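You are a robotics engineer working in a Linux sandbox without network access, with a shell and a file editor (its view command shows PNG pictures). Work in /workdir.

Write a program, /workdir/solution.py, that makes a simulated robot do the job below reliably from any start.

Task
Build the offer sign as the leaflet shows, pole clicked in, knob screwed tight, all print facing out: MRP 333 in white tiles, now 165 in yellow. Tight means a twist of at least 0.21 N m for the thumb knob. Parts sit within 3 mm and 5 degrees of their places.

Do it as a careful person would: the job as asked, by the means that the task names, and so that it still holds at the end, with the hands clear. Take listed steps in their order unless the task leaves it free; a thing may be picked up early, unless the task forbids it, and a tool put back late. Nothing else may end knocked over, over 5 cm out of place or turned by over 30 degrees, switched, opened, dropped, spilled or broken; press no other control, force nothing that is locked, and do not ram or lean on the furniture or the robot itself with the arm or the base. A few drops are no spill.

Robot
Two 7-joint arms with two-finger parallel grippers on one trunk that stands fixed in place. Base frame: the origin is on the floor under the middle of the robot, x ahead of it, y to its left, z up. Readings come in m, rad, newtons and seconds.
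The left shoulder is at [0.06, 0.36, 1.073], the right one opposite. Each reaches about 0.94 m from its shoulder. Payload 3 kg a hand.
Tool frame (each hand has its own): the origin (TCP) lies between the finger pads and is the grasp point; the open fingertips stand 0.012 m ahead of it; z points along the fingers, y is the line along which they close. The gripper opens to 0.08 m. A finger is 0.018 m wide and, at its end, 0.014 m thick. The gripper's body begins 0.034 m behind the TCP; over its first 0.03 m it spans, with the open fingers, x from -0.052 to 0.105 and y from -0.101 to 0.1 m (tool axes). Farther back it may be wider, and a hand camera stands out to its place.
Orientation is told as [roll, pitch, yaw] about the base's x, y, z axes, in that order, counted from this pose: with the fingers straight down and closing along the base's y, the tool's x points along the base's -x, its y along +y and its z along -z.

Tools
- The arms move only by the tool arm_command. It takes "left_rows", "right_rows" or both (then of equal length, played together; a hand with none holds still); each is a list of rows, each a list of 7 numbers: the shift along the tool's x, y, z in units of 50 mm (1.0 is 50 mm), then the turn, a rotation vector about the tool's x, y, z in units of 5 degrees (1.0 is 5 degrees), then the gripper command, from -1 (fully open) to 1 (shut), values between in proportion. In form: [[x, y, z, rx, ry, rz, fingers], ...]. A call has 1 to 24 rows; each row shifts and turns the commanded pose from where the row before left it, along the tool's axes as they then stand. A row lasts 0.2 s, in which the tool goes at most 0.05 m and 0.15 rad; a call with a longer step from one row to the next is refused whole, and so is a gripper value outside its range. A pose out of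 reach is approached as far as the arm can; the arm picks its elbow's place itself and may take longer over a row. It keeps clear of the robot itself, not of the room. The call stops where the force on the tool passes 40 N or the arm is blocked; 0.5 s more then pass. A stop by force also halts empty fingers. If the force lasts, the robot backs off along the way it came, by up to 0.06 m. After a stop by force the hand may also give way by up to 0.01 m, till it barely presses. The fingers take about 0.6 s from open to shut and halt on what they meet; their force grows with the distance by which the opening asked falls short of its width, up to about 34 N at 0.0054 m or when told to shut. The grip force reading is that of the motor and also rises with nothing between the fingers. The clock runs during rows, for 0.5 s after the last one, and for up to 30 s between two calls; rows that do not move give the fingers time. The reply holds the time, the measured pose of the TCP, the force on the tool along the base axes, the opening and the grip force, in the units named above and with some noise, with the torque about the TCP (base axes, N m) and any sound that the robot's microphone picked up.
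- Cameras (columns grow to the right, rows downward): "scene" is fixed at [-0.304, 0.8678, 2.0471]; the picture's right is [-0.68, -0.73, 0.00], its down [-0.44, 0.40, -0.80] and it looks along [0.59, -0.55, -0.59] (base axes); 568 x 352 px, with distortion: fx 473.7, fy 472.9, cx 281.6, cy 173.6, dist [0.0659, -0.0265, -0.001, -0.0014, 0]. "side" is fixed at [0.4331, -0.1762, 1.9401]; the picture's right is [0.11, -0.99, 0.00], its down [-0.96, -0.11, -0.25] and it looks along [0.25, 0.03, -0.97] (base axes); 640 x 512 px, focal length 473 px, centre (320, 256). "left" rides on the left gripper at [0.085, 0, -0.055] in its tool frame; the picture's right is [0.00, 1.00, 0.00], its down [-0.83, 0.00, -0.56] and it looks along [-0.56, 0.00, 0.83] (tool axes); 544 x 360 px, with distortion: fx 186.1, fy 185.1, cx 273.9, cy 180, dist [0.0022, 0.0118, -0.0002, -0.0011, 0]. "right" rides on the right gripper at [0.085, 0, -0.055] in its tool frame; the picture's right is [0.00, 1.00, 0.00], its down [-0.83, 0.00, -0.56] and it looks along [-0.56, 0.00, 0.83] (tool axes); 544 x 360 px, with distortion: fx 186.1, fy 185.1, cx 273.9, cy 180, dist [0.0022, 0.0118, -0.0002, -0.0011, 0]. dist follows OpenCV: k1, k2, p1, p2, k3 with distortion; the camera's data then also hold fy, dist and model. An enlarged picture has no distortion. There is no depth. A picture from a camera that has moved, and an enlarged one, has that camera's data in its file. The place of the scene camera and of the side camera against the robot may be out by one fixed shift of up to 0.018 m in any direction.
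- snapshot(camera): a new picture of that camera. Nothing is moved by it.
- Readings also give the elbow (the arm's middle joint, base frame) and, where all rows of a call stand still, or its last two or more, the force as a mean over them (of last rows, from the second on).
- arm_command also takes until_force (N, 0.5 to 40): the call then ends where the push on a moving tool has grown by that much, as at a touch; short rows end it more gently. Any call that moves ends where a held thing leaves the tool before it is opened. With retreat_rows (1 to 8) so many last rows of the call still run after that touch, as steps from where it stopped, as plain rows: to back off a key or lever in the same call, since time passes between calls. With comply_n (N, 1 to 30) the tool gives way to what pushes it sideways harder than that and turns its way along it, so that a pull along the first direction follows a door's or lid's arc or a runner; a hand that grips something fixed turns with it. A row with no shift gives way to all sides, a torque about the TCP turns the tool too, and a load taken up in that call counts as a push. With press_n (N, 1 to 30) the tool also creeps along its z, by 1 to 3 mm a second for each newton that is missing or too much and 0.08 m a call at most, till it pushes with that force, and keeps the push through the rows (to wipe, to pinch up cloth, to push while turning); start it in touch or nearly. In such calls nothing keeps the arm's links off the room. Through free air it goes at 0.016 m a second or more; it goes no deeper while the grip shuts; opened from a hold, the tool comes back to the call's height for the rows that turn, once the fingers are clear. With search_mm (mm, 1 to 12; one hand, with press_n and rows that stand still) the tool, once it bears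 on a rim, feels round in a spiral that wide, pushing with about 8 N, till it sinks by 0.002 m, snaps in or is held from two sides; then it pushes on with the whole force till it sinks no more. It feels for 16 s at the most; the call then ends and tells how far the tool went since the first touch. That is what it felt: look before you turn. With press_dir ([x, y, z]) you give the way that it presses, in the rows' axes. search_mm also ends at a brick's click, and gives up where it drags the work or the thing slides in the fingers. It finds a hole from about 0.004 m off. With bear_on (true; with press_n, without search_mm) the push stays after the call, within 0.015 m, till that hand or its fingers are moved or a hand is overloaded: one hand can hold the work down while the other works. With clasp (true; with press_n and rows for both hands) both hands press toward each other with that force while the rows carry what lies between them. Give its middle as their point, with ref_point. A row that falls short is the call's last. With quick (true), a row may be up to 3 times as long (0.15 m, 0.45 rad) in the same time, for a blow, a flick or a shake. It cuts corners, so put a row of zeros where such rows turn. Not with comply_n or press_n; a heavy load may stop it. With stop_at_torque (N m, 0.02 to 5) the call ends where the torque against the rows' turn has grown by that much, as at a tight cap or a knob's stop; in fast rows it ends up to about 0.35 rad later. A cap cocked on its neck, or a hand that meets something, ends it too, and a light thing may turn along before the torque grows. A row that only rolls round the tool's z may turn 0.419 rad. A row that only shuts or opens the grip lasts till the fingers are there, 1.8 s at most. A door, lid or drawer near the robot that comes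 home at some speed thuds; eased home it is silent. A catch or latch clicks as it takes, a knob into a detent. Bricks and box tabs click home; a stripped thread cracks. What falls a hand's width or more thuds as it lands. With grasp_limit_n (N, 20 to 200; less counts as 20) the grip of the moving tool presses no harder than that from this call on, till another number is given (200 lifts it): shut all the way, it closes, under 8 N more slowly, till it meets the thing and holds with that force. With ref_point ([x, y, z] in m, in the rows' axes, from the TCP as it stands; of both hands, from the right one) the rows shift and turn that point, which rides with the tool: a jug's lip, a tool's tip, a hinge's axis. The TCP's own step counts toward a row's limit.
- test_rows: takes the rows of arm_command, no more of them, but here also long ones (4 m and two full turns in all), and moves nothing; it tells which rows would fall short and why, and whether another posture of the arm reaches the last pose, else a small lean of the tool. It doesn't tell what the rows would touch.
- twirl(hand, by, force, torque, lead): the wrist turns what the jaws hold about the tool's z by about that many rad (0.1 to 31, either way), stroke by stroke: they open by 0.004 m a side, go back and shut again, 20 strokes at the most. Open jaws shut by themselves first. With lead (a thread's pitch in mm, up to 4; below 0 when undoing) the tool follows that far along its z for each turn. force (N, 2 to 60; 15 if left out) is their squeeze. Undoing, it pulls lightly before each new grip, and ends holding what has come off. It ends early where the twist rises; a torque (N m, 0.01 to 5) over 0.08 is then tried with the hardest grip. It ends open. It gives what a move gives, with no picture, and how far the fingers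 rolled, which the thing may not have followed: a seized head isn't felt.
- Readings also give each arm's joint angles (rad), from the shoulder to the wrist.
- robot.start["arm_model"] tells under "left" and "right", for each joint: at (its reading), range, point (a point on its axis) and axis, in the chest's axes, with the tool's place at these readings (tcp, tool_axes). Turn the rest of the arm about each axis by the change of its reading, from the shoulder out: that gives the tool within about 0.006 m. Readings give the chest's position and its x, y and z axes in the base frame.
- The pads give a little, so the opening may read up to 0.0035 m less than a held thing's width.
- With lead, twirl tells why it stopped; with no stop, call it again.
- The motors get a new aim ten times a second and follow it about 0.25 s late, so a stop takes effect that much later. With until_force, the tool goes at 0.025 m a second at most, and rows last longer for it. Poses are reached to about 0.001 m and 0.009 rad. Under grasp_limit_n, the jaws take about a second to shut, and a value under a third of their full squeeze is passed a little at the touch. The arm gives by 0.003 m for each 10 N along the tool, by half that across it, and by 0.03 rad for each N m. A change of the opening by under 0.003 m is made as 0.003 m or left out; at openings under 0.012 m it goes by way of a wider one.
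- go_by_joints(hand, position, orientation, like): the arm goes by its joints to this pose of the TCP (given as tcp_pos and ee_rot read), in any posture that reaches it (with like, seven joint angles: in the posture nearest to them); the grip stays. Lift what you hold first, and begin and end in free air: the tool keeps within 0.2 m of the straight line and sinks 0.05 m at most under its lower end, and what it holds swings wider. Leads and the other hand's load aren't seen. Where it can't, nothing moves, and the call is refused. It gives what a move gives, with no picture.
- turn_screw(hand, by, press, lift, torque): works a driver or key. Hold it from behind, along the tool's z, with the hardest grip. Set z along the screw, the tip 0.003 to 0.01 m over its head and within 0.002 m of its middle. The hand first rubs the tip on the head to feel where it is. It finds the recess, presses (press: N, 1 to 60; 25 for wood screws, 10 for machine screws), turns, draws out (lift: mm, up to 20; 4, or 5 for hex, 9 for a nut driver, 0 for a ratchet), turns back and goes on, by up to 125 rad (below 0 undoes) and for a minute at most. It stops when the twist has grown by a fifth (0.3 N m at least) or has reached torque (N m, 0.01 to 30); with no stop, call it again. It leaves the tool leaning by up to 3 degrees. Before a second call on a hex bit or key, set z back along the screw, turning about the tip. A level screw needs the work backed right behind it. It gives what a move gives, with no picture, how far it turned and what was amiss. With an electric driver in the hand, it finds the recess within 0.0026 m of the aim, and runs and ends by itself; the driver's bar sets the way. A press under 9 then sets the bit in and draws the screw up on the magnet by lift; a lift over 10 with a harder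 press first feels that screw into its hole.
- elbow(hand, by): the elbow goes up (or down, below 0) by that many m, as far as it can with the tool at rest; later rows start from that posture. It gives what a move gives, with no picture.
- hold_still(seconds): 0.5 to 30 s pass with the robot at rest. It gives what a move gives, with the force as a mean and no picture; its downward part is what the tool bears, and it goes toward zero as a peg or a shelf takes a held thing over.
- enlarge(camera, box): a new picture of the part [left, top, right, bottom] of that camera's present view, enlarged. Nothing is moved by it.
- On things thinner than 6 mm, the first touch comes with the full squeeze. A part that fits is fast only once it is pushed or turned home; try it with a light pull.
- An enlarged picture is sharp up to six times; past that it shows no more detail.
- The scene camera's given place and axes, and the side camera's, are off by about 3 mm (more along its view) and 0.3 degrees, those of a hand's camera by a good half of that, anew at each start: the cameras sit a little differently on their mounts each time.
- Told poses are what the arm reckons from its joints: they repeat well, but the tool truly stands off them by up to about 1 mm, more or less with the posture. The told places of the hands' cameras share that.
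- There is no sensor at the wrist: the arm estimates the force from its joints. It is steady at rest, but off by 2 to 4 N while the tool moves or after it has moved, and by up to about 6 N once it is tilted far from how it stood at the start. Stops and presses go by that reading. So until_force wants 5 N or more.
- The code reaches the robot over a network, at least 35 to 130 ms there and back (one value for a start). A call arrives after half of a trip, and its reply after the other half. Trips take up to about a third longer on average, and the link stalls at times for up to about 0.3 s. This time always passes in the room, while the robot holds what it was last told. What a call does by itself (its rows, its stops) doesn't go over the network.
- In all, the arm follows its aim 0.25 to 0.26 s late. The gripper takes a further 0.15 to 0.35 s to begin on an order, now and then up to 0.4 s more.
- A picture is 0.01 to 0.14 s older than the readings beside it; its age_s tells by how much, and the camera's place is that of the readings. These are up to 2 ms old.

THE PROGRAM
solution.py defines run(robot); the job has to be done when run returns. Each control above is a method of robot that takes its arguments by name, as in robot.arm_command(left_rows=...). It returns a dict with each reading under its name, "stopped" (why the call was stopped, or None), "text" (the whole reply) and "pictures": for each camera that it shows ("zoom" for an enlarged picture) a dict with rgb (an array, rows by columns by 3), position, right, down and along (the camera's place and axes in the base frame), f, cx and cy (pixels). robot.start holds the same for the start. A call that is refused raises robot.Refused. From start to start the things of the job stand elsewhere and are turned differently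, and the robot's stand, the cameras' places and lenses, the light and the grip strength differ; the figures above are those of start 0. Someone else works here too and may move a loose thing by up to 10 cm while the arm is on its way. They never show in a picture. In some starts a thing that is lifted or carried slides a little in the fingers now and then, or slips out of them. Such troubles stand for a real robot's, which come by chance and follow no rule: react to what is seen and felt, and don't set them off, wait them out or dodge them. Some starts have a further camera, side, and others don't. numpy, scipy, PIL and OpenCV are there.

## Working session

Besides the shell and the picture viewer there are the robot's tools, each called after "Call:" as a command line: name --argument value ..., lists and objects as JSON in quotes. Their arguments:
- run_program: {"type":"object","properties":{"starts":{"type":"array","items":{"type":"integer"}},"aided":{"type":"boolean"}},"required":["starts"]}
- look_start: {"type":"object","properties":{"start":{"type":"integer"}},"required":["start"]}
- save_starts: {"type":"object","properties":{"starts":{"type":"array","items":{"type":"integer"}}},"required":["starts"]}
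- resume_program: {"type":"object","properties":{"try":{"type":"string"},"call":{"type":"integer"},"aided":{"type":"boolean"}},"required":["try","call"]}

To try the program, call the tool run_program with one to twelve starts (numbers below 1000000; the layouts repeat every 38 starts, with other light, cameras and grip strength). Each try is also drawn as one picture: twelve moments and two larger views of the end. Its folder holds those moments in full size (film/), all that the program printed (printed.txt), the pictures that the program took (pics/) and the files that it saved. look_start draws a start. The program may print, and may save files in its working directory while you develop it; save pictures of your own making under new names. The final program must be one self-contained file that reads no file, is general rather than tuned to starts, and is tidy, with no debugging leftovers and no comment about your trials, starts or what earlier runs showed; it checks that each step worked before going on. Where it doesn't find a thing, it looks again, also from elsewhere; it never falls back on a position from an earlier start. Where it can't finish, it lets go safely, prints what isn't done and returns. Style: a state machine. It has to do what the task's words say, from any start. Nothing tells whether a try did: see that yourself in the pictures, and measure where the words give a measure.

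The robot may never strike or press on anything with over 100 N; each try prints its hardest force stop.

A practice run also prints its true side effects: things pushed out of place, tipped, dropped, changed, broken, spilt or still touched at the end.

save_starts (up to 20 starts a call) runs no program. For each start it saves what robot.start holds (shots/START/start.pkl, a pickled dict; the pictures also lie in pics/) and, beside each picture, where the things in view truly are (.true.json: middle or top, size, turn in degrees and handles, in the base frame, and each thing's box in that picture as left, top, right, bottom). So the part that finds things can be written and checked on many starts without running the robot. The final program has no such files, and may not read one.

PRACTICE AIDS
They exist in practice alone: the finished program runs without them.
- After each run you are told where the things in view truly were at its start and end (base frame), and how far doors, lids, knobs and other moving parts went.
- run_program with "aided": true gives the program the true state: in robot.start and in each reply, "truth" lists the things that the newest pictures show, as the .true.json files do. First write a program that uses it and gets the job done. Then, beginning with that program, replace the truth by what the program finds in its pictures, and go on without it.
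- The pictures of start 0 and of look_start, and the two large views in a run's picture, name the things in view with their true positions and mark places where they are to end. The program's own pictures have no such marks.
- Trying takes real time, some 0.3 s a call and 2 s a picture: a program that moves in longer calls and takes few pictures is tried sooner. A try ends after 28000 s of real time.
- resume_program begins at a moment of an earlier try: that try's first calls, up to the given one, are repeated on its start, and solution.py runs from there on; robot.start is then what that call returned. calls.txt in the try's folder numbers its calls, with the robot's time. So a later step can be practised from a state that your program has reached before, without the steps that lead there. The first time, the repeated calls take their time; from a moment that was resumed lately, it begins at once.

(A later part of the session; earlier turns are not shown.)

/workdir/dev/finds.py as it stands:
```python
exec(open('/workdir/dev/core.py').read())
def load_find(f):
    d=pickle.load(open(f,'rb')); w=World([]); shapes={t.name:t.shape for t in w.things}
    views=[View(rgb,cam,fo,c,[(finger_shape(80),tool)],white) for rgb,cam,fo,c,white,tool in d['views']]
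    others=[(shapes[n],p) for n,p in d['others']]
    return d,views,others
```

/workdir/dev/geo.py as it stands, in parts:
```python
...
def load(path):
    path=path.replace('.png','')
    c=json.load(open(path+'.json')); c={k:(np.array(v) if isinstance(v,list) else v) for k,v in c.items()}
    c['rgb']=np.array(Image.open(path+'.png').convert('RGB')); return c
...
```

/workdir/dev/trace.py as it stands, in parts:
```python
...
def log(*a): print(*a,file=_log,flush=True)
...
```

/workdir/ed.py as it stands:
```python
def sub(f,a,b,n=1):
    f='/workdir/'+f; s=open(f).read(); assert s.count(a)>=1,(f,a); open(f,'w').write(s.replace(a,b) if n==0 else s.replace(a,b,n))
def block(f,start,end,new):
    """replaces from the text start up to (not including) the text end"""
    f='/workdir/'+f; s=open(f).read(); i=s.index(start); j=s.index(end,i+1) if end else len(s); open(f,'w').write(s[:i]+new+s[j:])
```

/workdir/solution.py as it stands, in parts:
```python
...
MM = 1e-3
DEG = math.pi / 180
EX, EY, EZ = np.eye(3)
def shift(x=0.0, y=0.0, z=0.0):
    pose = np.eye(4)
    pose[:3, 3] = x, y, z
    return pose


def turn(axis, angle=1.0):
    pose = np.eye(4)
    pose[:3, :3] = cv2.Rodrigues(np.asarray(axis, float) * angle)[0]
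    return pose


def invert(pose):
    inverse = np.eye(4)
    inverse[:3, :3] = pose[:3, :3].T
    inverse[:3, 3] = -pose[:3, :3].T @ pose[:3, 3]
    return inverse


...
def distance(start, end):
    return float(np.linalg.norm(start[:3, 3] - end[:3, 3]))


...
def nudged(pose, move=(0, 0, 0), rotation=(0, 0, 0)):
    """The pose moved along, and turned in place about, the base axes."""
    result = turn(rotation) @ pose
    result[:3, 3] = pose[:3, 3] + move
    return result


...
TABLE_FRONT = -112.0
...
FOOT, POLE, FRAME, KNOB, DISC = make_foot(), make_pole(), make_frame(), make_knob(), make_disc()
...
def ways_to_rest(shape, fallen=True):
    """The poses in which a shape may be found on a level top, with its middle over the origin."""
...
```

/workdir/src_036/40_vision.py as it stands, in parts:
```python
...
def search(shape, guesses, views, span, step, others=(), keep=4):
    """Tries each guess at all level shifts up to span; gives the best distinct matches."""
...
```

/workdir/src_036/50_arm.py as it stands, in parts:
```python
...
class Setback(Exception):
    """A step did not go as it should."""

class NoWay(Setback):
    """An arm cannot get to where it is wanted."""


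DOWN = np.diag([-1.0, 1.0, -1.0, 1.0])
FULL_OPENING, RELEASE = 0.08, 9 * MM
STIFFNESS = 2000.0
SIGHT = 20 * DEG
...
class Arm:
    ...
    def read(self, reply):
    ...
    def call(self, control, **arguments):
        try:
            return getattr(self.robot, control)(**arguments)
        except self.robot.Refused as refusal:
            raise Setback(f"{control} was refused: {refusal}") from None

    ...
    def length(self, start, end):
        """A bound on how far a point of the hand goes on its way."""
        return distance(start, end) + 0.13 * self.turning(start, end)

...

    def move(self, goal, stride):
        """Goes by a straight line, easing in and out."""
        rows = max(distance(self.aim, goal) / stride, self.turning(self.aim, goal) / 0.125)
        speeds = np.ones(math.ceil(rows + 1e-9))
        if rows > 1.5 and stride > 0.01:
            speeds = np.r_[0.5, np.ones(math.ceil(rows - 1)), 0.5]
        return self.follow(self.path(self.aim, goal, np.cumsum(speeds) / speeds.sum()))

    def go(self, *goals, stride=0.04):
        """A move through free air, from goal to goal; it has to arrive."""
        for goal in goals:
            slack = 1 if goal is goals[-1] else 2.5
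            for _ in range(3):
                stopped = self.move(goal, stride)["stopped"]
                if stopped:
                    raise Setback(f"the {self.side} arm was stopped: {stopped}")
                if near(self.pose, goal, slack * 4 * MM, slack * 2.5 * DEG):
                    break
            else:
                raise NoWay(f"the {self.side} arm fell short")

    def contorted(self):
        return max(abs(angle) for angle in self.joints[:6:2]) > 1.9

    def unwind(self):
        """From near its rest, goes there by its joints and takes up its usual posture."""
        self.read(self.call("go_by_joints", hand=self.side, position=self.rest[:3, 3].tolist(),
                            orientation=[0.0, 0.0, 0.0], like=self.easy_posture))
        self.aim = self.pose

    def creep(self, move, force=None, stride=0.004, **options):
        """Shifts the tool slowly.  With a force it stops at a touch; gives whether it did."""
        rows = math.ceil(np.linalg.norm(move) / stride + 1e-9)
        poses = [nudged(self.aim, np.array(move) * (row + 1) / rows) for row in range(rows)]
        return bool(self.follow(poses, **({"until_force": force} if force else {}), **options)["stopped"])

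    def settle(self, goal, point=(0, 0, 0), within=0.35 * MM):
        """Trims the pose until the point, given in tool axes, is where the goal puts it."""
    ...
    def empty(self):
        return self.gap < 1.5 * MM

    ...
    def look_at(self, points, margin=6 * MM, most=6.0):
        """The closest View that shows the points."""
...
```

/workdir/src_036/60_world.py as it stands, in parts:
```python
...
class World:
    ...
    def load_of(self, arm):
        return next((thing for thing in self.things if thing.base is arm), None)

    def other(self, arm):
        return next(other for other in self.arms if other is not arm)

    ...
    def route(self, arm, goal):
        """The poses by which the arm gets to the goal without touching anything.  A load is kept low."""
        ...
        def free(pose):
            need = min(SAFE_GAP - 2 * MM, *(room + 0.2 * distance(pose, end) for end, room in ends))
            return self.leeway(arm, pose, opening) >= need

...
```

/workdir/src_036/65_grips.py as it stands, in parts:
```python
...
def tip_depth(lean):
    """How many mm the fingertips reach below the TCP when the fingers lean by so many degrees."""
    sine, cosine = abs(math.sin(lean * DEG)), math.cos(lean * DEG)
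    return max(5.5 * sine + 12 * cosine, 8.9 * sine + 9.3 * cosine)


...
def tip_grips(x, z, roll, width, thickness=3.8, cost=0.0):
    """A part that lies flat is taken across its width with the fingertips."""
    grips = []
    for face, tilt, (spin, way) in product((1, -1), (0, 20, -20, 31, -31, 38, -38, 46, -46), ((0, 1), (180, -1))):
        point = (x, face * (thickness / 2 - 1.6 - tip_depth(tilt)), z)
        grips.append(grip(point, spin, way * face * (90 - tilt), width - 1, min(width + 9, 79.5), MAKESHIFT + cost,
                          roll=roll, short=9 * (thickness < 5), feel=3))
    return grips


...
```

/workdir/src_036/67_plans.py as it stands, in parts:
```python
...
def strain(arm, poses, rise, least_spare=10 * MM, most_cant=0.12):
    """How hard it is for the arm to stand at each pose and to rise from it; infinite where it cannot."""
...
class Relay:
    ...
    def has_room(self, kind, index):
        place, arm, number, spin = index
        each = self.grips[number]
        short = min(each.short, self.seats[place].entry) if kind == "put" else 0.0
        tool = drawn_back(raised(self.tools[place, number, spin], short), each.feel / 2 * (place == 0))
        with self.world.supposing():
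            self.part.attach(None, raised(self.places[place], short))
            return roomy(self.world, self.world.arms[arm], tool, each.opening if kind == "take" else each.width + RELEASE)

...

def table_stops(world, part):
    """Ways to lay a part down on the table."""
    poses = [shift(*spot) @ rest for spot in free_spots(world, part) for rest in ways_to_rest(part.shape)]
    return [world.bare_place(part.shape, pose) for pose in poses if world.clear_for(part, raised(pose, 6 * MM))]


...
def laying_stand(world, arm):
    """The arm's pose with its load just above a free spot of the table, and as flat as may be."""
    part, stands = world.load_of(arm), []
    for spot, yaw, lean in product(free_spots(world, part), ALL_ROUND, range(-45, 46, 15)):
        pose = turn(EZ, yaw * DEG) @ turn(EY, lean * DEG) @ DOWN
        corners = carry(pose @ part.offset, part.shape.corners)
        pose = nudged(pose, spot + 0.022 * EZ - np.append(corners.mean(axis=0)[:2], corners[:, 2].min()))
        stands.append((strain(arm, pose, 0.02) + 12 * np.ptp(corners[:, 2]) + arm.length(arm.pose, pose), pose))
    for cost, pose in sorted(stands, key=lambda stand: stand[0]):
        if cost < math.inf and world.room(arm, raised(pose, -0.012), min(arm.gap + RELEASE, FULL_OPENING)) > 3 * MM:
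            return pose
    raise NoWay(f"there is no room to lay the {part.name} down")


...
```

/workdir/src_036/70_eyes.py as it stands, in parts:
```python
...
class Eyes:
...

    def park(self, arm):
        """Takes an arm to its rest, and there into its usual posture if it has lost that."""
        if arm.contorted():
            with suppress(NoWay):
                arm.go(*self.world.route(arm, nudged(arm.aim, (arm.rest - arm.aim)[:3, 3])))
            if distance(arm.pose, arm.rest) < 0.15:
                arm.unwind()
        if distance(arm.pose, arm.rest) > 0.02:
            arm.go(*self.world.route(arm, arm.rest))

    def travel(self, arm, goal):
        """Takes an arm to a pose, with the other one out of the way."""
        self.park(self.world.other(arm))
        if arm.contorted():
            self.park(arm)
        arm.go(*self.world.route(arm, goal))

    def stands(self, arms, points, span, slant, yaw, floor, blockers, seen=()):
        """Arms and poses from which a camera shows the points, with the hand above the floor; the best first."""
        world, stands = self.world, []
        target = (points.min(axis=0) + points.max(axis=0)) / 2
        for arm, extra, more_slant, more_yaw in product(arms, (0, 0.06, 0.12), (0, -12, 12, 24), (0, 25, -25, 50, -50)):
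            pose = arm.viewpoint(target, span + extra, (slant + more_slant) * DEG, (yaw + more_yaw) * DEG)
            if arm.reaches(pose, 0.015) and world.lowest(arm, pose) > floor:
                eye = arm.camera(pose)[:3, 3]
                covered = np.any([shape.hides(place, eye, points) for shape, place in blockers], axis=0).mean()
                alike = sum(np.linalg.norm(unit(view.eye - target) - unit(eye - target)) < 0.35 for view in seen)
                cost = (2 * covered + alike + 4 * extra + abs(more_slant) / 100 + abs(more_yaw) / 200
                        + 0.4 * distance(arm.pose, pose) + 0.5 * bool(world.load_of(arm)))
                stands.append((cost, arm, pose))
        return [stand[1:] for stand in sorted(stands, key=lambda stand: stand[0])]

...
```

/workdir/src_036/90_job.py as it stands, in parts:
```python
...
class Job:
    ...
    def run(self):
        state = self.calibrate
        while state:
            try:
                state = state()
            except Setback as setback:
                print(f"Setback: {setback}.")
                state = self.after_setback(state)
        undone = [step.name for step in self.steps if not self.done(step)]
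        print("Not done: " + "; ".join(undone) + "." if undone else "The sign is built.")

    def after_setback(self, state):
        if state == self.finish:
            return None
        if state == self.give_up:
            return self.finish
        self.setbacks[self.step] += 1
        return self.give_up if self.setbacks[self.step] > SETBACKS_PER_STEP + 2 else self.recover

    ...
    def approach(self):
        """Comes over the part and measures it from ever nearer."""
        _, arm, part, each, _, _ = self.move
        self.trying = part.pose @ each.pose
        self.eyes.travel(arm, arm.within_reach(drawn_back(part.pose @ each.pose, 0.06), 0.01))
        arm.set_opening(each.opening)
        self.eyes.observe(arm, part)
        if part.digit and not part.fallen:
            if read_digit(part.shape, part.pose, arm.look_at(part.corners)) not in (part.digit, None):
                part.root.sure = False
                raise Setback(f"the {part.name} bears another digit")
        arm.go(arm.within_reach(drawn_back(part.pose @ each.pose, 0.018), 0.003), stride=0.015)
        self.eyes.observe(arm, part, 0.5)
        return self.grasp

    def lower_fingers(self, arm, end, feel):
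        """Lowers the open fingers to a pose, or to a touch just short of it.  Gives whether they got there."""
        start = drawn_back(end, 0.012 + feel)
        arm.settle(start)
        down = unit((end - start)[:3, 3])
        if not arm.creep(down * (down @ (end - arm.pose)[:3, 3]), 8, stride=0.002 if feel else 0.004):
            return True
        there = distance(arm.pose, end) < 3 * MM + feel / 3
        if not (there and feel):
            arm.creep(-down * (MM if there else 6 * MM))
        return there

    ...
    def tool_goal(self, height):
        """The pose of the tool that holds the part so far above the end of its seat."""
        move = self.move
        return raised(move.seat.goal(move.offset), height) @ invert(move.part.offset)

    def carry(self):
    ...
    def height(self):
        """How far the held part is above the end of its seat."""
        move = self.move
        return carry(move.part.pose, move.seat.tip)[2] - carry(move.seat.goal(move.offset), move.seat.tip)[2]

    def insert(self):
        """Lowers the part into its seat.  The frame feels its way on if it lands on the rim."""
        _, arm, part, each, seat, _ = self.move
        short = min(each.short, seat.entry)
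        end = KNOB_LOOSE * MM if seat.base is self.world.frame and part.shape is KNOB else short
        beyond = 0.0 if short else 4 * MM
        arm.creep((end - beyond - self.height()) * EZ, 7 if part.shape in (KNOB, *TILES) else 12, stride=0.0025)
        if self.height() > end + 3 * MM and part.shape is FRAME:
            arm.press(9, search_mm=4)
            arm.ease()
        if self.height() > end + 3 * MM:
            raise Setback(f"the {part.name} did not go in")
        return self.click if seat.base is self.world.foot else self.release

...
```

```bash
cd /workdir && cat src/43_fallen.py
```

```text
# ---------------------------------------------------------------------------
# A part that has fallen may lie in any attitude.  It is sought in several views at once.
# ---------------------------------------------------------------------------

LEVELS = (TABLE_TOP, HOLDER_TOP, FOOT_TOP)
# Where the print is on the front of a card: half its width, its lower end and its upper end, in mm.
PRINTS = {WHITE_TILE: (7, 19, 39), YELLOW_TILE: (12, 21, 56), PLATE: (46, 26, 34), DISC: (30, 25, 85)}


def relief(bodies, spots):
    """The height of the table, or of what stands on it, at each of the spots."""
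    feet = np.c_[spots, np.full(len(spots), TABLE_TOP)]
    return TABLE_TOP + 0.25 * np.max([shape.cover(pose, feet + 0.25 * EZ, feet) * (shape is not STATION)
                                      for shape, pose in bodies], axis=0)


def colour_support(shape, view, points):
    """How much the picture has any of the shape's colours at the points."""
    row, column, inside = view.cells(points)
    return np.max([view.colour_map(colour) for colour in shape.skin], axis=0)[row, column] * inside


@lru_cache(maxsize=None)
def aspects(shape):
    """Some of a shape's edge points, ways to look at it, and for each way the points that it does not hide itself."""
    some = thinned(np.arange(len(shape.points)), 160 if shape is FRAME else 60)
    ways = unit(np.random.default_rng(0).normal(size=(400, 3)))
    eyes = shape.middle + 0.35 * ways
    return some, ways, np.array([~shape.hides(np.eye(4), eye, shape.outline(np.eye(4), eye, some)[0]) for eye in eyes])


def glance(shape, poses, views, blur):
    """Quick scores for a stack of poses: edges within blur, and the shape's colours within them but not beyond."""
    (some, ways, bare), edges, colours, count = aspects(shape), 0.0, 0.0, 0.0
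    middles = poses[:, :3, :3] @ shape.middle + poses[:, :3, 3]
    for view in views:
        points, tangents = shape.outline(poses, view.eye, some)
        normals, weights = view.edge_normals(points, tangents)
        row, column, inside = view.cells(points)
        weights *= bare[np.argmax(((view.eye - middles)[:, None] @ poses[:, :3, :3])[:, 0] @ ways.T, axis=1)]
        shown = inside & (view.project(points)[1] < view.depths[row, column] + 5 * MM + blur)
        tolerance = blur * view.focal / np.median(view.project(middles)[1])
        edges += (view.edge_support(points, normals, tolerance)[0] * weights * shown).sum(axis=1)
        count += (weights * (0.3 + 0.7 * shown)).sum(axis=1) + len(some) / 6
        if shape.skin:
            inward = unit(middles[:, None] - points[:, ::3]) * (2 * MM + blur / 2)
            within, beyond = (colour_support(shape, view, points[:, ::3] + way * inward).mean(axis=1) for way in (1, -1))
            colours += np.maximum(within - 0.7 * beyond, 0)
    return (edges / count + 0.1) * (0.1 + colours / len(views))


def posed(shape, middles, attitudes):
    poses = np.tile(np.eye(4), (len(middles), 1, 1))
    poses[:, :3, :3], poses[:, :3, 3] = attitudes, middles - attitudes @ shape.middle
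    return poses


def scatter(shape, centre, span, views, others, chance):
    """Random poses round a point, resting on a side or tumbled; more of them where the shape's colours show."""
    hull = ConvexHull(shape.corners)
    first, second, third = np.moveaxis(shape.corners[hull.simplices], 1, 0)
    areas = np.linalg.norm(np.cross(second - first, third - first), axis=1)
    downs = unit(chance.choice(hull.equations[:, :3], 1200, p=areas / areas.sum()) + chance.normal(0, 0.03, (1200, 3)))
    rests = Rotation.from_rotvec(unit(np.cross(downs, -EZ)) * np.arccos(-downs[:, 2:]))
    rests = Rotation.from_rotvec(np.outer(chance.uniform(-math.pi, math.pi, 1200), EZ)) * rests
    attitudes = np.vstack([rests.as_matrix(), Rotation.random(1800, chance).as_matrix()])
    heights = chance.exponential(0.04, 3000) * (chance.uniform(size=3000) < 0.2)
    heights -= ((shape.corners - shape.middle) @ attitudes[:, 2].T).min(axis=0)
    spots = centre[:2] + chance.uniform(-span, span, (20000, 2))
    spots = np.c_[spots, np.where(chance.uniform(size=20000) < 0.5, chance.choice(LEVELS, 20000), relief(others, spots))]
    picks = chance.integers(3000, size=300000)
    middles = chance.choice(spots, len(picks)) + np.outer(heights[picks], EZ)
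    odds = chance.uniform(size=len(picks))
    if shape.skin:
        ring = shape.size / 2 * np.array([EX, EY, -EX, -EY, 0 * EZ])
        odds *= 0.05 + np.mean([colour_support(shape, view, middles + ring[:, None]).max(axis=0) for view in views], axis=0)
    best = np.argsort(-odds)[:30000]
    return posed(shape, middles[best], attitudes[picks[best]])


def varied(shape, middles, attitudes, count, blur, chance):
    """So many poses for each one given, of which the first is the same and the last lie about blur away."""
    steps = (chance.normal(0, blur, (count, len(middles), 6)) * np.linspace(0, 1, count)[:, None, None]).reshape(-1, 6)
    turns = Rotation.from_rotvec(steps[:, 3:] / min(shape.size, 0.05)).as_matrix()
    return posed(shape, np.tile(middles, (count, 1)) + steps[:, :3], turns @ np.tile(attitudes, (count, 1, 1)))


def breed(shape, poses, views, others, chance):
    """Varies the best distinct poses in ever smaller steps.  Gives the last ones, the best first."""
    for blur, keep in zip(np.array([9, 8, 7, 5, 4, 3, 2, 1.5, 1]) * MM, (600, 400, 300, 200, 150, 100, 70, 50, 40)):
        scores = np.concatenate([glance(shape, chunk, views, blur) for chunk in np.array_split(poses, 10)])
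        poses = poses[np.argsort(-scores)[:12 * keep]]
        middles = poses[:, :3, :3] @ shape.middle + poses[:, :3, 3]
        cells = np.c_[middles, abs(poses[:, :3, 1:3]).reshape(-1, 6) * shape.size] // (3 * blur)
        kept = np.sort(np.unique(cells, axis=0, return_index=True)[1])
        points = np.vstack([shape.middle, shape.corners[thinned(np.arange(len(shape.corners)), 20)]])
        points = points @ np.swapaxes(poses[kept, :3, :3], 1, 2) + poses[kept, None, :3, 3]
        depths = np.min([other.depth(place, points) for other, place in others], axis=0)
        kept = kept[(depths[:, 0] > 0) & (depths.min(axis=1) > -4.5 * MM - blur)][:keep]
        if blur == MM or not len(kept):
            return poses[kept]
        poses = varied(shape, middles[kept], poses[kept, :3, :3], 24, blur, chance)


def tumble(shape, poses, views, others, chance):
    """The best matches that grow out of the poses.  The edges of the other things do not count."""
    views, tried, matches = [view.without(others) for view in views], [], []
    for pose in breed(shape, poses, views, others, chance):
        if shape in (POLE, KNOB) and tilt_of(pose) > 10 * DEG:
            pose = pose @ turn(EZ, math.atan2(-pose[2, 0], pose[2, 1]))
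        if len(tried) < 6 and all(shape.hull.depth(carry(invert(each) @ pose, shape.corners)).max() > 5 * MM for each in tried):
            tried.append(pose)
            matches.append(fit(shape, oriented(shape, pose, views, others), views, slack(shape, pose), others, tries=4))
    return sorted(matches, key=lambda match: -match.score * glance(shape, match.pose[None], views, 2 * MM)[0])


def slack(shape, pose):
    return freedoms(pose, (2, 2, 2), (4, 4, 0 if shape in (POLE, KNOB) else 4))


def laid_flat(shape, pose):
    """The pose set down squarely on a level top, if it is all but that."""
    axis = pose[:3, np.argmax(abs(pose[2, :3]))]
    flat = turned_about(pose, shape.middle, np.cross(axis * np.sign(axis[2]), EZ))
    flat = raised(flat, min(np.array(LEVELS) - carry(flat, shape.corners)[:, 2].min(), key=abs))
    return flat if np.abs(carry(flat, shape.corners) - carry(pose, shape.corners)).max() < 2.5 * MM else pose


def ink_on_face(shape, pose, view, others):
    """Points of the card's face that the view shows, and how much each differs from the ground."""
    sight = unit(carry(invert(pose), view.eye) - shape.middle)
    right, _, top = shape.corners.max(axis=0)
    spots = np.array([(x, 0.0, z) for x, z in product(np.arange(-right, right, 1.5 * MM), np.arange(0, top, 1.5 * MM))])
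    spots = spots[np.all([shape.depth(np.eye(4), spots + 3 * MM * way) < 0 for way in (EX, EZ, -EX, -EZ)], axis=0)]
    spots = spots + 2 * MM * np.sign(sight[1]) * EY
    spots = spots[view.sees(carry(pose, spots), others) & (abs(sight[1]) > 0.3)]
    if len(spots) < 60:
        return spots[:0], np.zeros(0)
    shade = np.log(view.sample(view.rgb[..., 1], view.project(carry(pose, spots))[0]) + 6.0)
    return spots, ramp(abs(shade - np.median(shade)), 0.35, 0.6)


def oriented(shape, pose, views, others):
    """The pose, turned over or end for end if a card's print or the pole's stud shows that it lies so."""
    if shape is POLE:
        ends = [pose, turned_about(pose, (0, 0, 85 * MM), pose[:3, 0] * math.pi)]
        scores = [fit(STUD, end, views, freedoms(move=(1, 1, 1)), [(POLE, end), *others], tries=2).score for end in ends]
        return ends[1] if scores[1] > scores[0] + 0.1 else pose
    if shape not in CARDS:
        return pose
    spots, ink = (np.concatenate(column) for column in zip(*(ink_on_face(shape, pose, view, others) for view in views)))
    half, low, high = np.array(PRINTS[shape]) * MM
    flips = [turned_about(np.eye(4), shape.middle, axis * math.pi) for axis in (0 * EZ, EZ, EX, EY)][:2 if shape is DISC else 4]
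    scores = []
    for flip in flips:
        x, y, z = carry(flip, spots).T
        scores.append(np.sum((ink - 0.15) * ((y < 0) & (abs(x) < half) & (z > low) & (z < high))))
    return pose @ flips[np.argmax(scores)] if max(scores) > scores[0] + 6 else pose
```

```bash
cd /workdir && for s in 114 117 118 121 123 129 130 132 136 139; do echo "== $s"; python3 - $s <<'E'
import sys,re
L=open(f'/workdir/runs/036_start{sys.argv[1]}/log.txt').read().split('\n')
import pickle,glob
st=pickle.load(open(sorted(glob.glob(f'/workdir/runs/036_start{sys.argv[1]}/state*'))[-1],'rb'))
print('  station',(st['things'][0]['offset'][:2,3]*1000).round(),'foot',(st['things'][3]['offset'][:2,3]*1000).round())
for i,l in enumerate(L):
    if 'FORCED' in l:
        r=[x for x in L[max(0,i-4):i] if 'route' in x]
        s=[x for x in L[i:i+8] if 'search' in x]
        f=[x for x in L[i:i+60] if ' close ' in x and float(x.split()[4])>.5]
        print('  ',s[0].split('search')[1] if s else '',re.sub(r'\.0','',r[-1].strip()[6:]) if r else '','DROP',l.split('at')[1].split('gap')[0],'->',re.search(r'at (\[.*?\])',f[0]).group(1) if f else '?')
E
done
```

```text
== 114
  station [729. 185.] foot [ 772. -137.]
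    pole rows 23 [[850, -492, 1078], [780, -492, 1137], [700, -119, 1137], [770, -119, 1097]] DROP  [ 752.7 -363.7 1137.4]  -> ?
    white tile rows 15 [[698, 300, 953], [698, 300, 993], [692, -36, 1086], [722, -116, 1086]] DROP  [ 692.5  -35.8 1085.8]  -> [709.7 -55.9 889.6]
    white tile rows 15 [[697, 185, 954], [697, 185, 994], [675, -212, 1085], [715, -212, 1085]] DROP  [ 690.2   58.8 1022.9]  -> [650.7 221.9 877.4]
    disc rows 10 [[717, -416, 978], [714, -280, 1150], [744, -200, 1150]] DROP  [ 714.  -280.3 1149.6]  -> [ 759.2 -311.5  886.6]
== 117
  station [734. 285.] foot [733.  32.]
    frame rows 18 [[846, -253, 1009], [827, -256, 1206], [723, 26, 1206], [734, 33, 1126]] DROP  [ 832.7 -255.1 1146.8]  -> ?
    knob rows 17 [[698, -473, 911], [698, -473, 951], [733, -118, 1106], [733, 32, 1106]] DROP  [ 697.5 -472.7  950.9]  -> [ 697.1 -474.1  888.9]
    white tile rows 15 [[698, 398, 955], [698, 398, 1025], [658, 101, 1087], [688, 21, 1087]] DROP  [ 697.8  398.4 1024.9]  -> [655.6 208.8 879.1]
    white tile rows 16 [[699, 284, 954], [629, 284, 1086], [618, -16, 1086], [688, -16, 1086]] DROP  [ 624.4  152.8 1086.3]  -> [655.6 208.8 879.1]
== 118
  station [682. 335.] foot [744.  58.]
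    frame rows 16 [[800, -216, 1009], [730, -216, 1165], [673, 58, 1165], [743, 58, 1125]] DROP  [ 684.     6.8 1165. ]  -> ?
== 121
  station [629. 335.] foot [725.  37.]
    knob rows 16 [[555, -335, 910], [555, -335, 980], [696, -45, 1104], [726, 35, 1104]] DROP  [ 646.4 -146.5 1060.8]  -> [ 627.4 -183.9  895.4]
== 123
  station [681. 185.] foot [ 774. -111.]
    pole rows 17 [[802, -507, 1077], [732, -507, 1137], [704, -111, 1137], [774, -111, 1097]] DROP  [ 711.1 -210.3 1136.6]  -> [ 733.  -180.   896.4]
    yellow tile rows 13 [[703, 71, 971], [633, 71, 1042], [635, -149, 1042], [705, -149, 1042]] DROP  [ 634.3  -94.2 1042.5]  -> [638.5  25.4 901.8]
== 129
  station [630. 335.] foot [707.  50.]
    pole rows 17 [[751, -343, 1077], [681, -343, 1136], [636, 50, 1136], [706, 50, 1096]] DROP  [ 670.1 -244.6 1136.5]  -> ?
== 130
  station [729. 185.] foot [ 778. -118.]
== 132
  station [629. 386.] foot [711.  86.]
    knob rows 15 [[713, -266, 919], [713, -266, 959], [710, -64, 1105], [710, 86, 1105]] DROP  [ 712.2 -228.   986.1]  -> [ 711.4 -249.2  896.9]
    white tile rows 10 [[598, 271, 953], [614, 12, 1086], [654, 12, 1086]] DROP  [ 614.    12.1 1086.1]  -> [636.6  91.4 890.4]
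    name plate rows 13 [[584, -139, 948], [584, -139, 1018], [665, 53, 1151], [695, 133, 1121]] DROP  [ 624.9  -43.  1084.4]  -> [608.6 -86.9 907. ]
    disc rows 11 [[608, -251, 976], [642, 21, 1150], [682, 21, 1150]] DROP  [ 625.3 -114.6 1063.1]  -> [ 664.2 -171.6  886.9]
== 136
  station [631. 335.] foot [732.  24.]
    pole rows 17 [[751, -344, 1077], [681, -344, 1137], [663, 24, 1137], [733, 24, 1097]] DROP  [ 671.  -141.9 1136.7]  -> ?
== 139
  station [682. 287.] foot [722.   4.]
    pole rows 23 [[792, -379, 1078], [722, -379, 1138], [653, 5, 1138], [723, 5, 1098]] DROP  [ 733.4 -378.7 1127.8]  -> [ 692.7 -466.6  884.4]
    yellow tile rows 12 [[705, 285, 971], [705, 285, 1041], [621, 100, 1073], [651, 20, 1043]] DROP  [ 655.8  176.9 1059.6]  -> [677.8 254.2 905. ]
```

```bash
cd /workdir && sed -n '112,150p' runs/036_start121/log.txt | cut -c1-170 | grep -v "tum\| find "; cat dev/tumtest.py; grep " far \| close " runs/036_start129/log.txt | head -4 | cut -c1-170
```

```text
      o049 fit knob 0.74 moved [-0.7 -0.2  0.1] 0.0deg  err [-0.3 -0.1  0.1] h20 tilt0 
      o050 fit knob 0.76 moved [-0.3 -0.  -0. ] 0.0deg  err [-0.6 -0.2  0.1] h20 tilt0 
#222 437s/747s grasp 
      gap 26.9
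#230 445s/754s carry 
#233 453s/766s align 
      o051 fit frame 0.48 moved [ 1.3 -1.5  0.3] 0.6deg  err [ 0.8 -0.5  0.9] h-0 tilt1 
      o052 side 0.55 bias [ 0.2 -0.3  1.2] span 272 slant 84 yaw -64
      o053 stud 0.54 [0.8 0.4 0.3]
      o054 held knob 2 0.64/0.64/0.52 moved [-1.2 -0.3  0.5] 0.3deg  err [ 0.4 -0.5  0.6] h19 tilt0
#243 464s/782s insert 
       right arm_command #244 ['stopped in row 4 (right hand): touch; the commanded pose now'] [-1.4, 1.1, -1.5] 0.0269
      height 7.8 [-1.4  1.1 -1.5]
#244 466s/784s release 
       right arm_command #245 ['heard: thud'] [-1.2, 1.2, -1.8] 0.0367
#246 468s/787s tighten 
      o055 fit frame 0.54 moved [-1.1  0.1 -1.2] 0.6deg  err [ 0.5  0.1 -0.3] h0 tilt1 
      o056 fit knob 0.10 moved [ 0.8  0.3 -0.2] 0.0deg  err [-264.    57.2  185.4] h-58 tilt90 FAILED
   SETBACK the knob is not where it was 
#251 479s/796s recover 
#253 481s/797s search foot
      look_for foot True 0.37  err [ 0.4  0.5 -0.2] h-0 tilt0
#261 497s/821s tighten 
      o059 fit frame 0.63 moved [ 0.9 -0.3  0.2] 1.3deg  err [0.5 0.6 0.9] h0 tilt1 
      o060 fit knob 0.10 moved [ 1.  -0.1 -0.1] 0.0deg  err [-264.    57.1  186.6] h-58 tilt90 FAILED
   SETBACK the knob is not where it was 
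#264 502s/825s recover 
#266 505s/827s search knob
      o061 fit knob 0.11 moved [ 0.5 -0.1  4. ] 1.4deg  err [-264.3   57.3  187.1] h-58 tilt90 FAILED
      look_round False 0.15 
      look_round False 0.17 
exec(open('/workdir/dev/finds.py').read())
import sys,time
KEY={'pole':'sign pole','frame':'sign frame','knob':'thumb knob','disc':'offer disc'}
def true_middle(d,others):
    key=KEY.get(d['name'],d['name']).split(); shape={t.name:t.shape for t in World([]).things}[d['name']]
    c=[np.array(t['centre']) for t in d['truth'] if all(k in t['name'] for k in key) and 'centre' in t]
    c=[x for x in c if all(np.linalg.norm(x-carry(p,s.middle))>.004 for s,p in others if s is shape)]
    return shape,(c[0] if c else None)
if __name__=='__main__':
  for f in sys.argv[1:]:
    d,views,others=load_find(f); shape,c=true_middle(d,others)
    if not d['far'] or c is None or abs(c-d['target'])[:2].max()>.2: continue
    t0=time.time(); ch=np.random.default_rng(1); ms=tumble(shape,scatter(shape,d['target'],.18,views,others,ch),views,others,ch)
    print(f[5:],d['name'],(c/MM).round(0),'off',((c-d['target'])[:2]/MM).round(0),' '.join('%.2f(%.0f)'%(m.score,np.linalg.norm(carry(m.pose,shape.middle)-c)/MM) for m in ms),'%.0fs'%(time.time()-t0),flush=True)
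      o021 tum01 far 3 0.21 0.20 0.19 0.17 at [ 891.6 -240.3  893.3] y [-0.  0.  1.] z [ 0.1 -1.   0. ]  err [214.6  80.7 -81.7] h98 tilt0 20s
      o023 tum02 close 3 0.18 0.17 0.16 0.18 at [ 594.2 -100.5  921.4] y [ 0.  -0.2  1. ] z [ 0.1 -1.  -0.2]  err [-82.8 220.5 -53.6] h101 tilt0 10s
      o025 tum03 close 3 0.12 0.12 0.12 at [ 604.2 -117.8  890.1] y [0.  0.1 1. ] z [-0.1 -1.   0.1]  err [-72.8 203.2 -84.9] h92 tilt0 6s
      o026 tum04 far 3 0.32 0.29 0.28 0.25 at [ 513.8 -320.1  872.2] y [-0.  0.  1.] z [ 0.  1. -0.]  err [-163.2    0.9 -102.8] h-85 tilt0 18s
```

```bash
cd /workdir && python3 - <<'E'
import glob,re
for f in sorted(glob.glob('runs/03[1-6]_*/log.txt')):
    L=open(f).read().split('\n')
    for i,l in enumerate(L):
        if ' held knob' in l:
            blk=L[i:i+12]
            h=[x for x in blk if x.strip().startswith('height')]
            t=[x for x in blk if 'tighten' in x]
            if not h or not t: continue
            fr=[x for x in L[i-4:i] if 'fit frame' in x]; st=[x for x in L[i-2:i] if ' stud ' in x]
            k=[x for x in blk if 'fit knob' in x]
            ap=[x for x in L[:i] if 'approach' in x][-1]
            e=lambda x:re.search(r'err (\[.*?\])',x).group(1) if 'err' in x else ''
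            print(f[5:-8],re.search(r'lean \d+',ap).group(0),'fr',e(fr[-1]) if fr else '','stud',st[0].split('stud')[1] if st else '','knob',e(l),h[0].split()[1],'THUD' if any('thud' in x for x in blk) else '',('FAIL' if 'FAILED' in k[0] else 'ok') if k else '')
E
```

```text
031_start0 lean 10 fr [0.4 1.1 1.5] stud  knob [-0.2  0.8  1.1] 5.6  ok
031_start1 lean 34 fr [-1.  -0.9  0. ] stud  knob [-0.9 -1.   0.4] 7.1  ok
031_start10 lean 0 fr [ 0.4 -1.8  0.4] stud  knob [ 1.3 -0.6  0.4] 6.2  ok
031_start14 lean 40 fr [-1.1  1.3  1.4] stud  knob [-0.9  0.5  1.2] 5.6  ok
031_start2 lean 20 fr [-0.1 -0.3  0.2] stud  knob [-0.3 -0.1 -0. ] 6.5  ok
031_start33 lean 20 fr [ 0.5  0.  -0.5] stud  knob [ 0.9  1.1 -0.5] 7.1  ok
032_start41 lean 10 fr [0.3 0.2 0.5] stud  knob [-0.8 -0.5 -0.4] 6.1  ok
032_start43 lean 34 fr [ 0.5 -0.1  0.8] stud  knob [0.5 0.6 0.6] 5.5  ok
032_start44 lean 20 fr [ 0.6 -0.6  0.9] stud  knob [1.  0.  0.6] 5.6  ok
032_start45 lean 10 fr [-1.1 -0.2 -0.4] stud  knob [-1.2 -0.1 -0.6] 6.4  ok
032_start50 lean 20 fr [-0.8 -0.3  0.8] stud  knob [0.1 0.3 0.9] 5.6  ok
032_start54 lean 27 fr [-0.7 -1.7 -0.5] stud  knob [-0.7 -0.8 -0.8] 7.6  ok
032_start61 lean 10 fr [0.3 0.1 1.2] stud  knob [0.2 0.1 0.6] 5.7  ok
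032_start66 lean 10 fr [0.3 0.9 0.4] stud  knob [-0.1  0.9  0.4] 6.3  ok
032_start69 lean 40 fr [ 0.9 -0.8  0.8] stud  knob [ 0.9 -0.5  1.5] 7.7  ok
033_start13 lean 10 fr [1.1 0.5 0.8] stud  knob [ 0.4  0.5 -0.2] 5.5  ok
033_start19 lean 20 fr [ 0.7  1.1 -0.2] stud  knob [ 1.   2.2 -0.5] 6.9  ok
033_start21 lean 10 fr [ 1.   1.5 -0.9] stud  knob [ 0.4  2.3 -0.3] 8.6  ok
033_start24 lean 10 fr [-0.4  1.1  0.5] stud  knob [ 0.2  0.6 -0.2] 5.9  ok
033_start6 lean 20 fr [0.2 0.4 0.5] stud  knob [-0.4  0.6  0.3] 5.5  ok
033_start7 lean 10 fr [-0.1  0.2  0.3] stud  knob [0.6 1.2 0.6] 6.3  ok
034_start81 lean 40 fr [0.6 0.6 0.6] stud  knob [1.2 0.8 0.4] 5.3  ok
034_start87 lean 0 fr [ 0.7 -1.5 -0.4] stud  knob [ 0.   0.7 -1.1] 7.3  FAIL
034_start88 lean 20 fr [0.6 0.2 0.4] stud  knob [0.6 1.  1. ] 6.2  ok
034_start90 lean 40 fr [-0.4  1.1  1.2] stud  knob [-0.1  0.6  0.6] 6.4  ok
034_start95 lean 40 fr [ 0.5  1.  -0.1] stud  knob [-0.4  0.5 -0.8] 6.5  ok
034_start96 lean 50 fr [-0.1  0.2 -0.6] stud  knob [-0.5  1.1  0.3] 6.8  ok
034_start99 lean 10 fr [ 0.4 -0.1  0.5] stud  knob [1.  0.3 0.2] 5.3  ok
035_start87 lean 0 fr [ 0.7 -1.6 -0.5] stud  0.52 [ 0.7  0.6 -0.4] knob [-0.4 -0.5 -1.1] 5.9  ok
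036_start114 lean 10 fr [ 0.3 -0.9  0.7] stud  0.50 [ 0.3 -0.4  0.5] knob [-0.2  0.4  0.7] 7.0  ok
036_start117 lean 20 fr [-0.7  1.9  0.8] stud  0.60 [ 0.3  0.2 -0.1] knob [-0.5  3.1  1.2] 5.9  ok
036_start121 lean 20 fr [ 0.8 -0.5  0.9] stud  0.54 [0.8 0.4 0.3] knob [ 0.4 -0.5  0.6] 7.8 THUD FAIL
036_start123 lean 10 fr [-0.7 -0.2  0.8] stud  0.51 [0.4 0.7 1.2] knob [-1.2 -0.1  0.3] 4.7  ok
036_start132 lean 20 fr [0.2 0.7 0.5] stud  0.49 [ 0.2  0.1 -0.2] knob [0.4 0.9 0.8] 6.8  ok
036_start139 lean 10 fr [0.  0.  1.1] stud  0.53 [0.9 0.9 0.3] knob [-0.   0.3  0.6] 7.3  ok
```

```bash
cd /workdir && cat mkres.py && cat > /tmp/e.py <<'E'
from ed import *
A,W,G,P,Y,J='src/50_arm.py','src/60_world.py','src/65_grips.py','src/67_plans.py','src/70_eyes.py','src/90_job.py'
sub(A,'''class NoWay(Setback):
    """An arm cannot get to where it is wanted."""
''','''class NoWay(Setback):
    """An arm cannot get to where it is wanted."""


class Bump(Setback):
    """An arm has met something where its way should have been free."""
''')
sub(A,'''    def move(self, goal, stride):''','''    def move(self, goal, stride, **options):''')
sub(A,'''np.cumsum(speeds) / speeds.sum()))

    def go(self, *goals, stride=0.04):''','''np.cumsum(speeds) / speeds.sum()), **options)

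    def go(self, *goals, stride=0.04, **options):''')
sub(A,'''                stopped = self.move(goal, stride)["stopped"]
                if stopped:
                    raise Setback(f"the {self.side} arm was stopped: {stopped}")''','''                stopped = self.move(goal, stride, **options)["stopped"]
                if stopped:
                    raise (Setback if self.empty() else Bump)(f"the {self.side} arm was stopped: {stopped}")''')
sub(A,'''        return max(abs(angle) for angle in self.joints[:6:2]) > 1.9

    def unwind(self):
        """From near its rest, goes there by its joints and takes up its usual posture."""
        self.read(self.call("go_by_joints", hand=self.side, position=self.rest[:3, 3].tolist(),
                            orientation=[0.0, 0.0, 0.0], like=self.easy_posture))
        self.aim = self.pose
''','''        return max(abs(angle) for angle in self.joints[:6:2]) > 1.9

    def unwind(self):
        """From near its rest, goes there by its joints and takes up its usual posture, if it can."""
        with suppress(Setback):
            self.read(self.call("go_by_joints", hand=self.side, position=self.rest[:3, 3].tolist(),
                                orientation=[0.0, 0.0, 0.0], like=self.easy_posture))
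        self.aim = self.pose
''')
block(Y,'    def park(self, arm):','    def stands(','''    def park(self, arm):
        """Takes an arm to its rest, and there into its usual posture if it has lost that."""
        for goal in (nudged(arm.aim, (arm.rest - arm.aim)[:3, 3]), arm.rest):
            if arm.contorted():
                with suppress(NoWay):
                    arm.go(*self.world.route(arm, goal))
                if distance(arm.pose, arm.rest) < 0.15:
                    arm.unwind()
        if distance(arm.pose, arm.rest) > 0.02:
            arm.go(*self.world.route(arm, arm.rest))

    def travel(self, arm, goal):
        """Takes an arm to a pose, with the other one out of the way."""
        self.park(self.world.other(arm))
        if arm.contorted() and not self.world.load_of(arm):
            self.park(arm)
        arm.go(*self.world.route(arm, goal))

''')
# grips
sub(G,'''    grips = []
    for face, tilt, (spin, way) in product((1, -1), (0, 20, -20, 31, -31, 38, -38, 46, -46), ((0, 1), (180, -1))):
        point = (x, face * (thickness / 2 - 1.6 - tip_depth(tilt)), z)''','''    grips, hover = [], 0.6 + thickness / 3.8
    for face, tilt, (spin, way) in product((1, -1), (0, 20, -20, 31, -31, 38, -38, 46, -46), ((0, 1), (180, -1))):
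        point = (x, face * (thickness / 2 - hover - tip_depth(tilt)), z)''')
sub(G,'short=9 * (thickness < 5), feel=3))','short=9 * (thickness < 5), feel=hover + 1.4))')
sub(J,'there = distance(arm.pose, end) < 3 * MM + feel / 3','there = distance(arm.pose, end) < max(3 * MM, feel + 1.2 * MM)')
sub(J,'''0.018), 0.003), stride=0.015)''','''0.018), 0.003), stride=0.015, until_force=15)''')
sub(J,'''        if self.height() > end + 3 * MM:
            raise''','''        if self.height() > end + (10 if seat.base is self.world.station else 3) * MM:
            raise''')
sub(J,'''                state = self.after_setback(state)''','''                self.world.foot.sure &= not isinstance(setback, Bump)
                state = self.after_setback(state)''')
sub(P,'''        short = min(each.short, self.seats[place].entry) if kind == "put" else 0.0
''','''        short = 0.0 if kind == "take" else min(each.short, self.seats[place].entry) if self.seats[place].entry else 2 * MM
''')
sub(P,'''def table_stops(world, part):
    """Ways to lay a part down on the table."""
    poses = [shift(*spot) @ rest for spot in free_spots(world, part) for rest in ways_to_rest(part.shape)]
''','''def off_the_edge(world, shape, pose):
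    """The pose, moved back as far as need be for the shape to lie well within the table's edge."""
    front = carry(invert(world.station.pose) @ pose, shape.corners)[:, 1].min()
    return nudged(pose, world.station.pose[:3, 1] * max(TABLE_FRONT * MM + 0.015 - front, 0))


def table_stops(world, part):
    """Ways to lay a part down on the table."""
    poses = [off_the_edge(world, part.shape, shift(*spot) @ rest)
             for spot in free_spots(world, part) for rest in ways_to_rest(part.shape)]
''')
sub(P,'''        pose = turn(EZ, yaw * DEG) @ turn(EY, lean * DEG) @ DOWN
        corners = carry(pose @ part.offset, part.shape.corners)
        pose = nudged(pose, spot + 0.022 * EZ - np.append(corners.mean(axis=0)[:2], corners[:, 2].min()))
        stands.append((strain(arm, pose, 0.02) + 12 * np.ptp(corners[:, 2]) + arm.length(arm.pose, pose), pose))''','''        pose = turn(EZ, yaw * DEG) @ turn(EY, lean * DEG) @ DOWN @ part.offset
        heights = carry(pose, part.shape.corners)[:, 2]
        pose = nudged(pose, spot + 0.022 * EZ - np.append(carry(pose, part.shape.middle)[:2], heights.min()))
        pose = off_the_edge(world, part.shape, pose) @ invert(part.offset)
        stands.append((strain(arm, pose, 0.02) + 12 * np.ptp(heights) + arm.length(arm.pose, pose), pose))''')
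E
python3 /tmp/e.py && cat > dev/xknob.py <<'E'
_insert=Job.insert
def insert_(self):
    _,arm,part,each,seat,_=self.move
    if part.shape is not KNOB or seat.base is not self.world.frame: return _insert(self)
    def tr():
        arm.look_at(part.corners,.03); T={t['name']:t for t in _S['truth']}
        k=[t for n,t in T.items() if 'knob' in n][0]; p=[t for n,t in T.items() if 'pole' in n]
        return 'knob-pole %s'%((np.array(k['centre'])-p[0]['centre'])/MM if p else None)+' pole %s tilt %s/%s'%(np.array(p[0]['centre'])/MM if p else None,k.get('tilt'),p[0].get('tilt') if p else None)
    for off in XOFFS:
        goal=nudged(self.tool_goal(seat.entry+.003),(off[0]*MM,off[1]*MM,0)); arm.go(goal,stride=.008); arm.settle(goal,carry(part.offset,seat.tip))
        real=(carry(part.pose,seat.tip)-seat.mouth)[:2]/MM; f0=arm.force.copy()
        t=arm.creep((2*MM-self.height())*EZ,7,stride=.0025); h=self.height()/MM; f1=arm.force.copy(); s=tr()
        side=(carry(part.pose,seat.tip)-seat.mouth)[:2]/MM
        pulled=arm.creep(.005*EZ,6,stride=.001)
        log('X off',off,'real',real,'after',side,'touch',t,'h %.1f'%h,'f',f1-f0,s,'| pull',pulled,'h %.1f'%(self.height()/MM),arm.force-f0)
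        if pulled:
            log('  ',tr()); arm.creep(-.002*EZ,6,stride=.001); break
    return _insert(self)
insert_.__name__='insert'; Job.insert=insert_
XOFFS=[(4,0),(0,4),(-4,0),(0,-4),(2.5,0),(0,2.5),(-2.5,0),(0,-2.5),(1.5,0),(0,1.5),(-1.5,0),(0,-1.5),(0,0),(0,0)]
E
ls runs/036_start121/state02*; python3 mkres.py 036_start121 215 3 dev/xknob.py && python3 dev/names.py; tail -8 solution.py
```

```text
"""python3 mkres.py RUN CALL [STEPS] [extras...]: builds solution.py to resume there and stop once STEPS steps are done"""
import sys,subprocess
run,call=sys.argv[1],int(sys.argv[2]); n=int(sys.argv[3]) if sys.argv[3:] else 11
open('/workdir/dev/_r.py','w').write(f'''
def run(robot):
    job=resume(robot,{run.split("start")[1]},'/workdir/runs/{run}/state{call:04d}.pkl',{call})
    for t in job.world.things: vars(t).setdefault('sightings',[])
    inner=job.choose
    def choose():
        return None if {n}<11 and sum(map(job.done,job.steps))>={n} else inner()
    job.choose=job.calibrate=choose; job.run()
''')
subprocess.run(['python3','build.py','dev/trace.py',*sys.argv[4:],'dev/_r.py'])
runs/036_start121/state0215.pkl
runs/036_start121/state0253.pkl
runs/036_start121/state0261.pkl
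runs/036_start121/state0266.pkl
2944 lines
unused side in finger_marks
unused grain in gradients
unused grad_x in edge_map
unused grad_y in edge_map
unused points in exposure
unused rough in find
unused level in find
unused blurs in fit
unused feet in relief
unused ring in scatter
unused grip in follow
unused side in calibrate
unused forearm in room
unused load in hazard
unused back in hazard
unused top in detours
unused back in detours
unused aside in low_detours
unused pose in genexpr
unused base in store_stops
unused others in free_spots
unused gaps in free_spots
unused grips in next_move
unused kinds in next_move
unused points in fishing_move
unused band in survey
unused taken in candidates
unused t in snap
unused key in truth_error
unused code in save
unused each in insert_

def run(robot):
    job=resume(robot,121,'/workdir/runs/036_start121/state0215.pkl',215)
    for t in job.world.things: vars(t).setdefault('sightings',[])
    inner=job.choose
    def choose():
        return None if 3<11 and sum(map(job.done,job.steps))>=3 else inner()
    job.choose=job.calibrate=choose; job.run()
```

Call:
resume_program --try "036_start121" --call 215 --aided true

```text
start 121: the program ran to its end; ended at 688 s after 68 calls; force stops 0; side effects: none; picture: runs/037_start121/film.png
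truly, at the start (base frame, m): sign foot middle [0.683, 0.031, 0.9], turned -83.0 degrees; sign frame middle [0.714, -0.203, 0.944], turned -90.0 degrees; name plate middle [0.595, -0.155, 0.906], turned -90.0 degrees; offer disc middle [0.615, -0.265, 0.929], turned -90.0 degrees; white number three tile middle [0.602, 0.449, 0.905], turned -90.0 degrees; white number three tile middle [0.602, 0.335, 0.905], turned -90.0 degrees; white number three tile middle [0.602, 0.221, 0.905], turned -90.0 degrees; yellow number one tile middle [0.658, 0.335, 0.914], turned -90.0 degrees; yellow number six tile middle [0.658, 0.221, 0.914], turned -90.0 degrees; yellow number five tile middle [0.658, 0.449, 0.914], turned -90.0 degrees; sign pole middle [0.75, -0.343, 0.974], turned -90.0 degrees; thumb knob middle [0.555, -0.335, 0.888], turned 99.0 degrees; white number two tile middle [0.602, 0.278, 0.905], turned -90.0 degrees; yellow number eight tile middle [0.658, 0.278, 0.914], turned -90.0 degrees; white number eight tile middle [0.602, 0.392, 0.905], turned -90.0 degrees; yellow number seven tile middle [0.658, 0.392, 0.914], turned -90.0 degrees
truly, at the end (base frame, m): sign foot middle [0.683, 0.031, 0.9], turned -83.0 degrees; sign frame middle [0.694, 0.032, 1.003], turned -83.0 degrees; name plate middle [0.595, -0.155, 0.906], turned -90.0 degrees; offer disc middle [0.615, -0.265, 0.929], turned -90.0 degrees; white number three tile middle [0.602, 0.449, 0.905], turned -90.0 degrees; white number three tile middle [0.602, 0.335, 0.905], turned -90.0 degrees; white number three tile middle [0.602, 0.221, 0.905], turned -90.0 degrees; yellow number one tile middle [0.658, 0.335, 0.914], turned -90.0 degrees; yellow number six tile middle [0.658, 0.221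, 0.914], turned -90.0 degrees; yellow number five tile middle [0.658, 0.449, 0.914], turned -90.0 degrees; sign pole middle [0.725, 0.036, 0.979], turned -83.0 degrees; thumb knob middle [0.725, 0.036, 1.073], turned -107.0 degrees; floor cleaner cap middle [0.997, -0.097, 1.115], turned -98.0 degrees; sponge middle [0.835, -0.16, 0.892]; yellow number eight tile middle [0.658, 0.278, 0.914], turned -90.0 degrees; floor cleaner jug middle [0.996, -0.103, 0.997], turned -98.0 degrees
truly, parts that move: spray bottle trigger turns from 0 (shut) to 20 (open) degrees: -0 at the start, -0 to -0 on the way, -0 at the end
Not done: yellow 1 in the now row; yellow 6 in the now row; yellow 5 in the now row; white 3 in the MRP row; white 3 in the MRP row; white 3 in the MRP row; name plate in the frame; disc in the frame.
```

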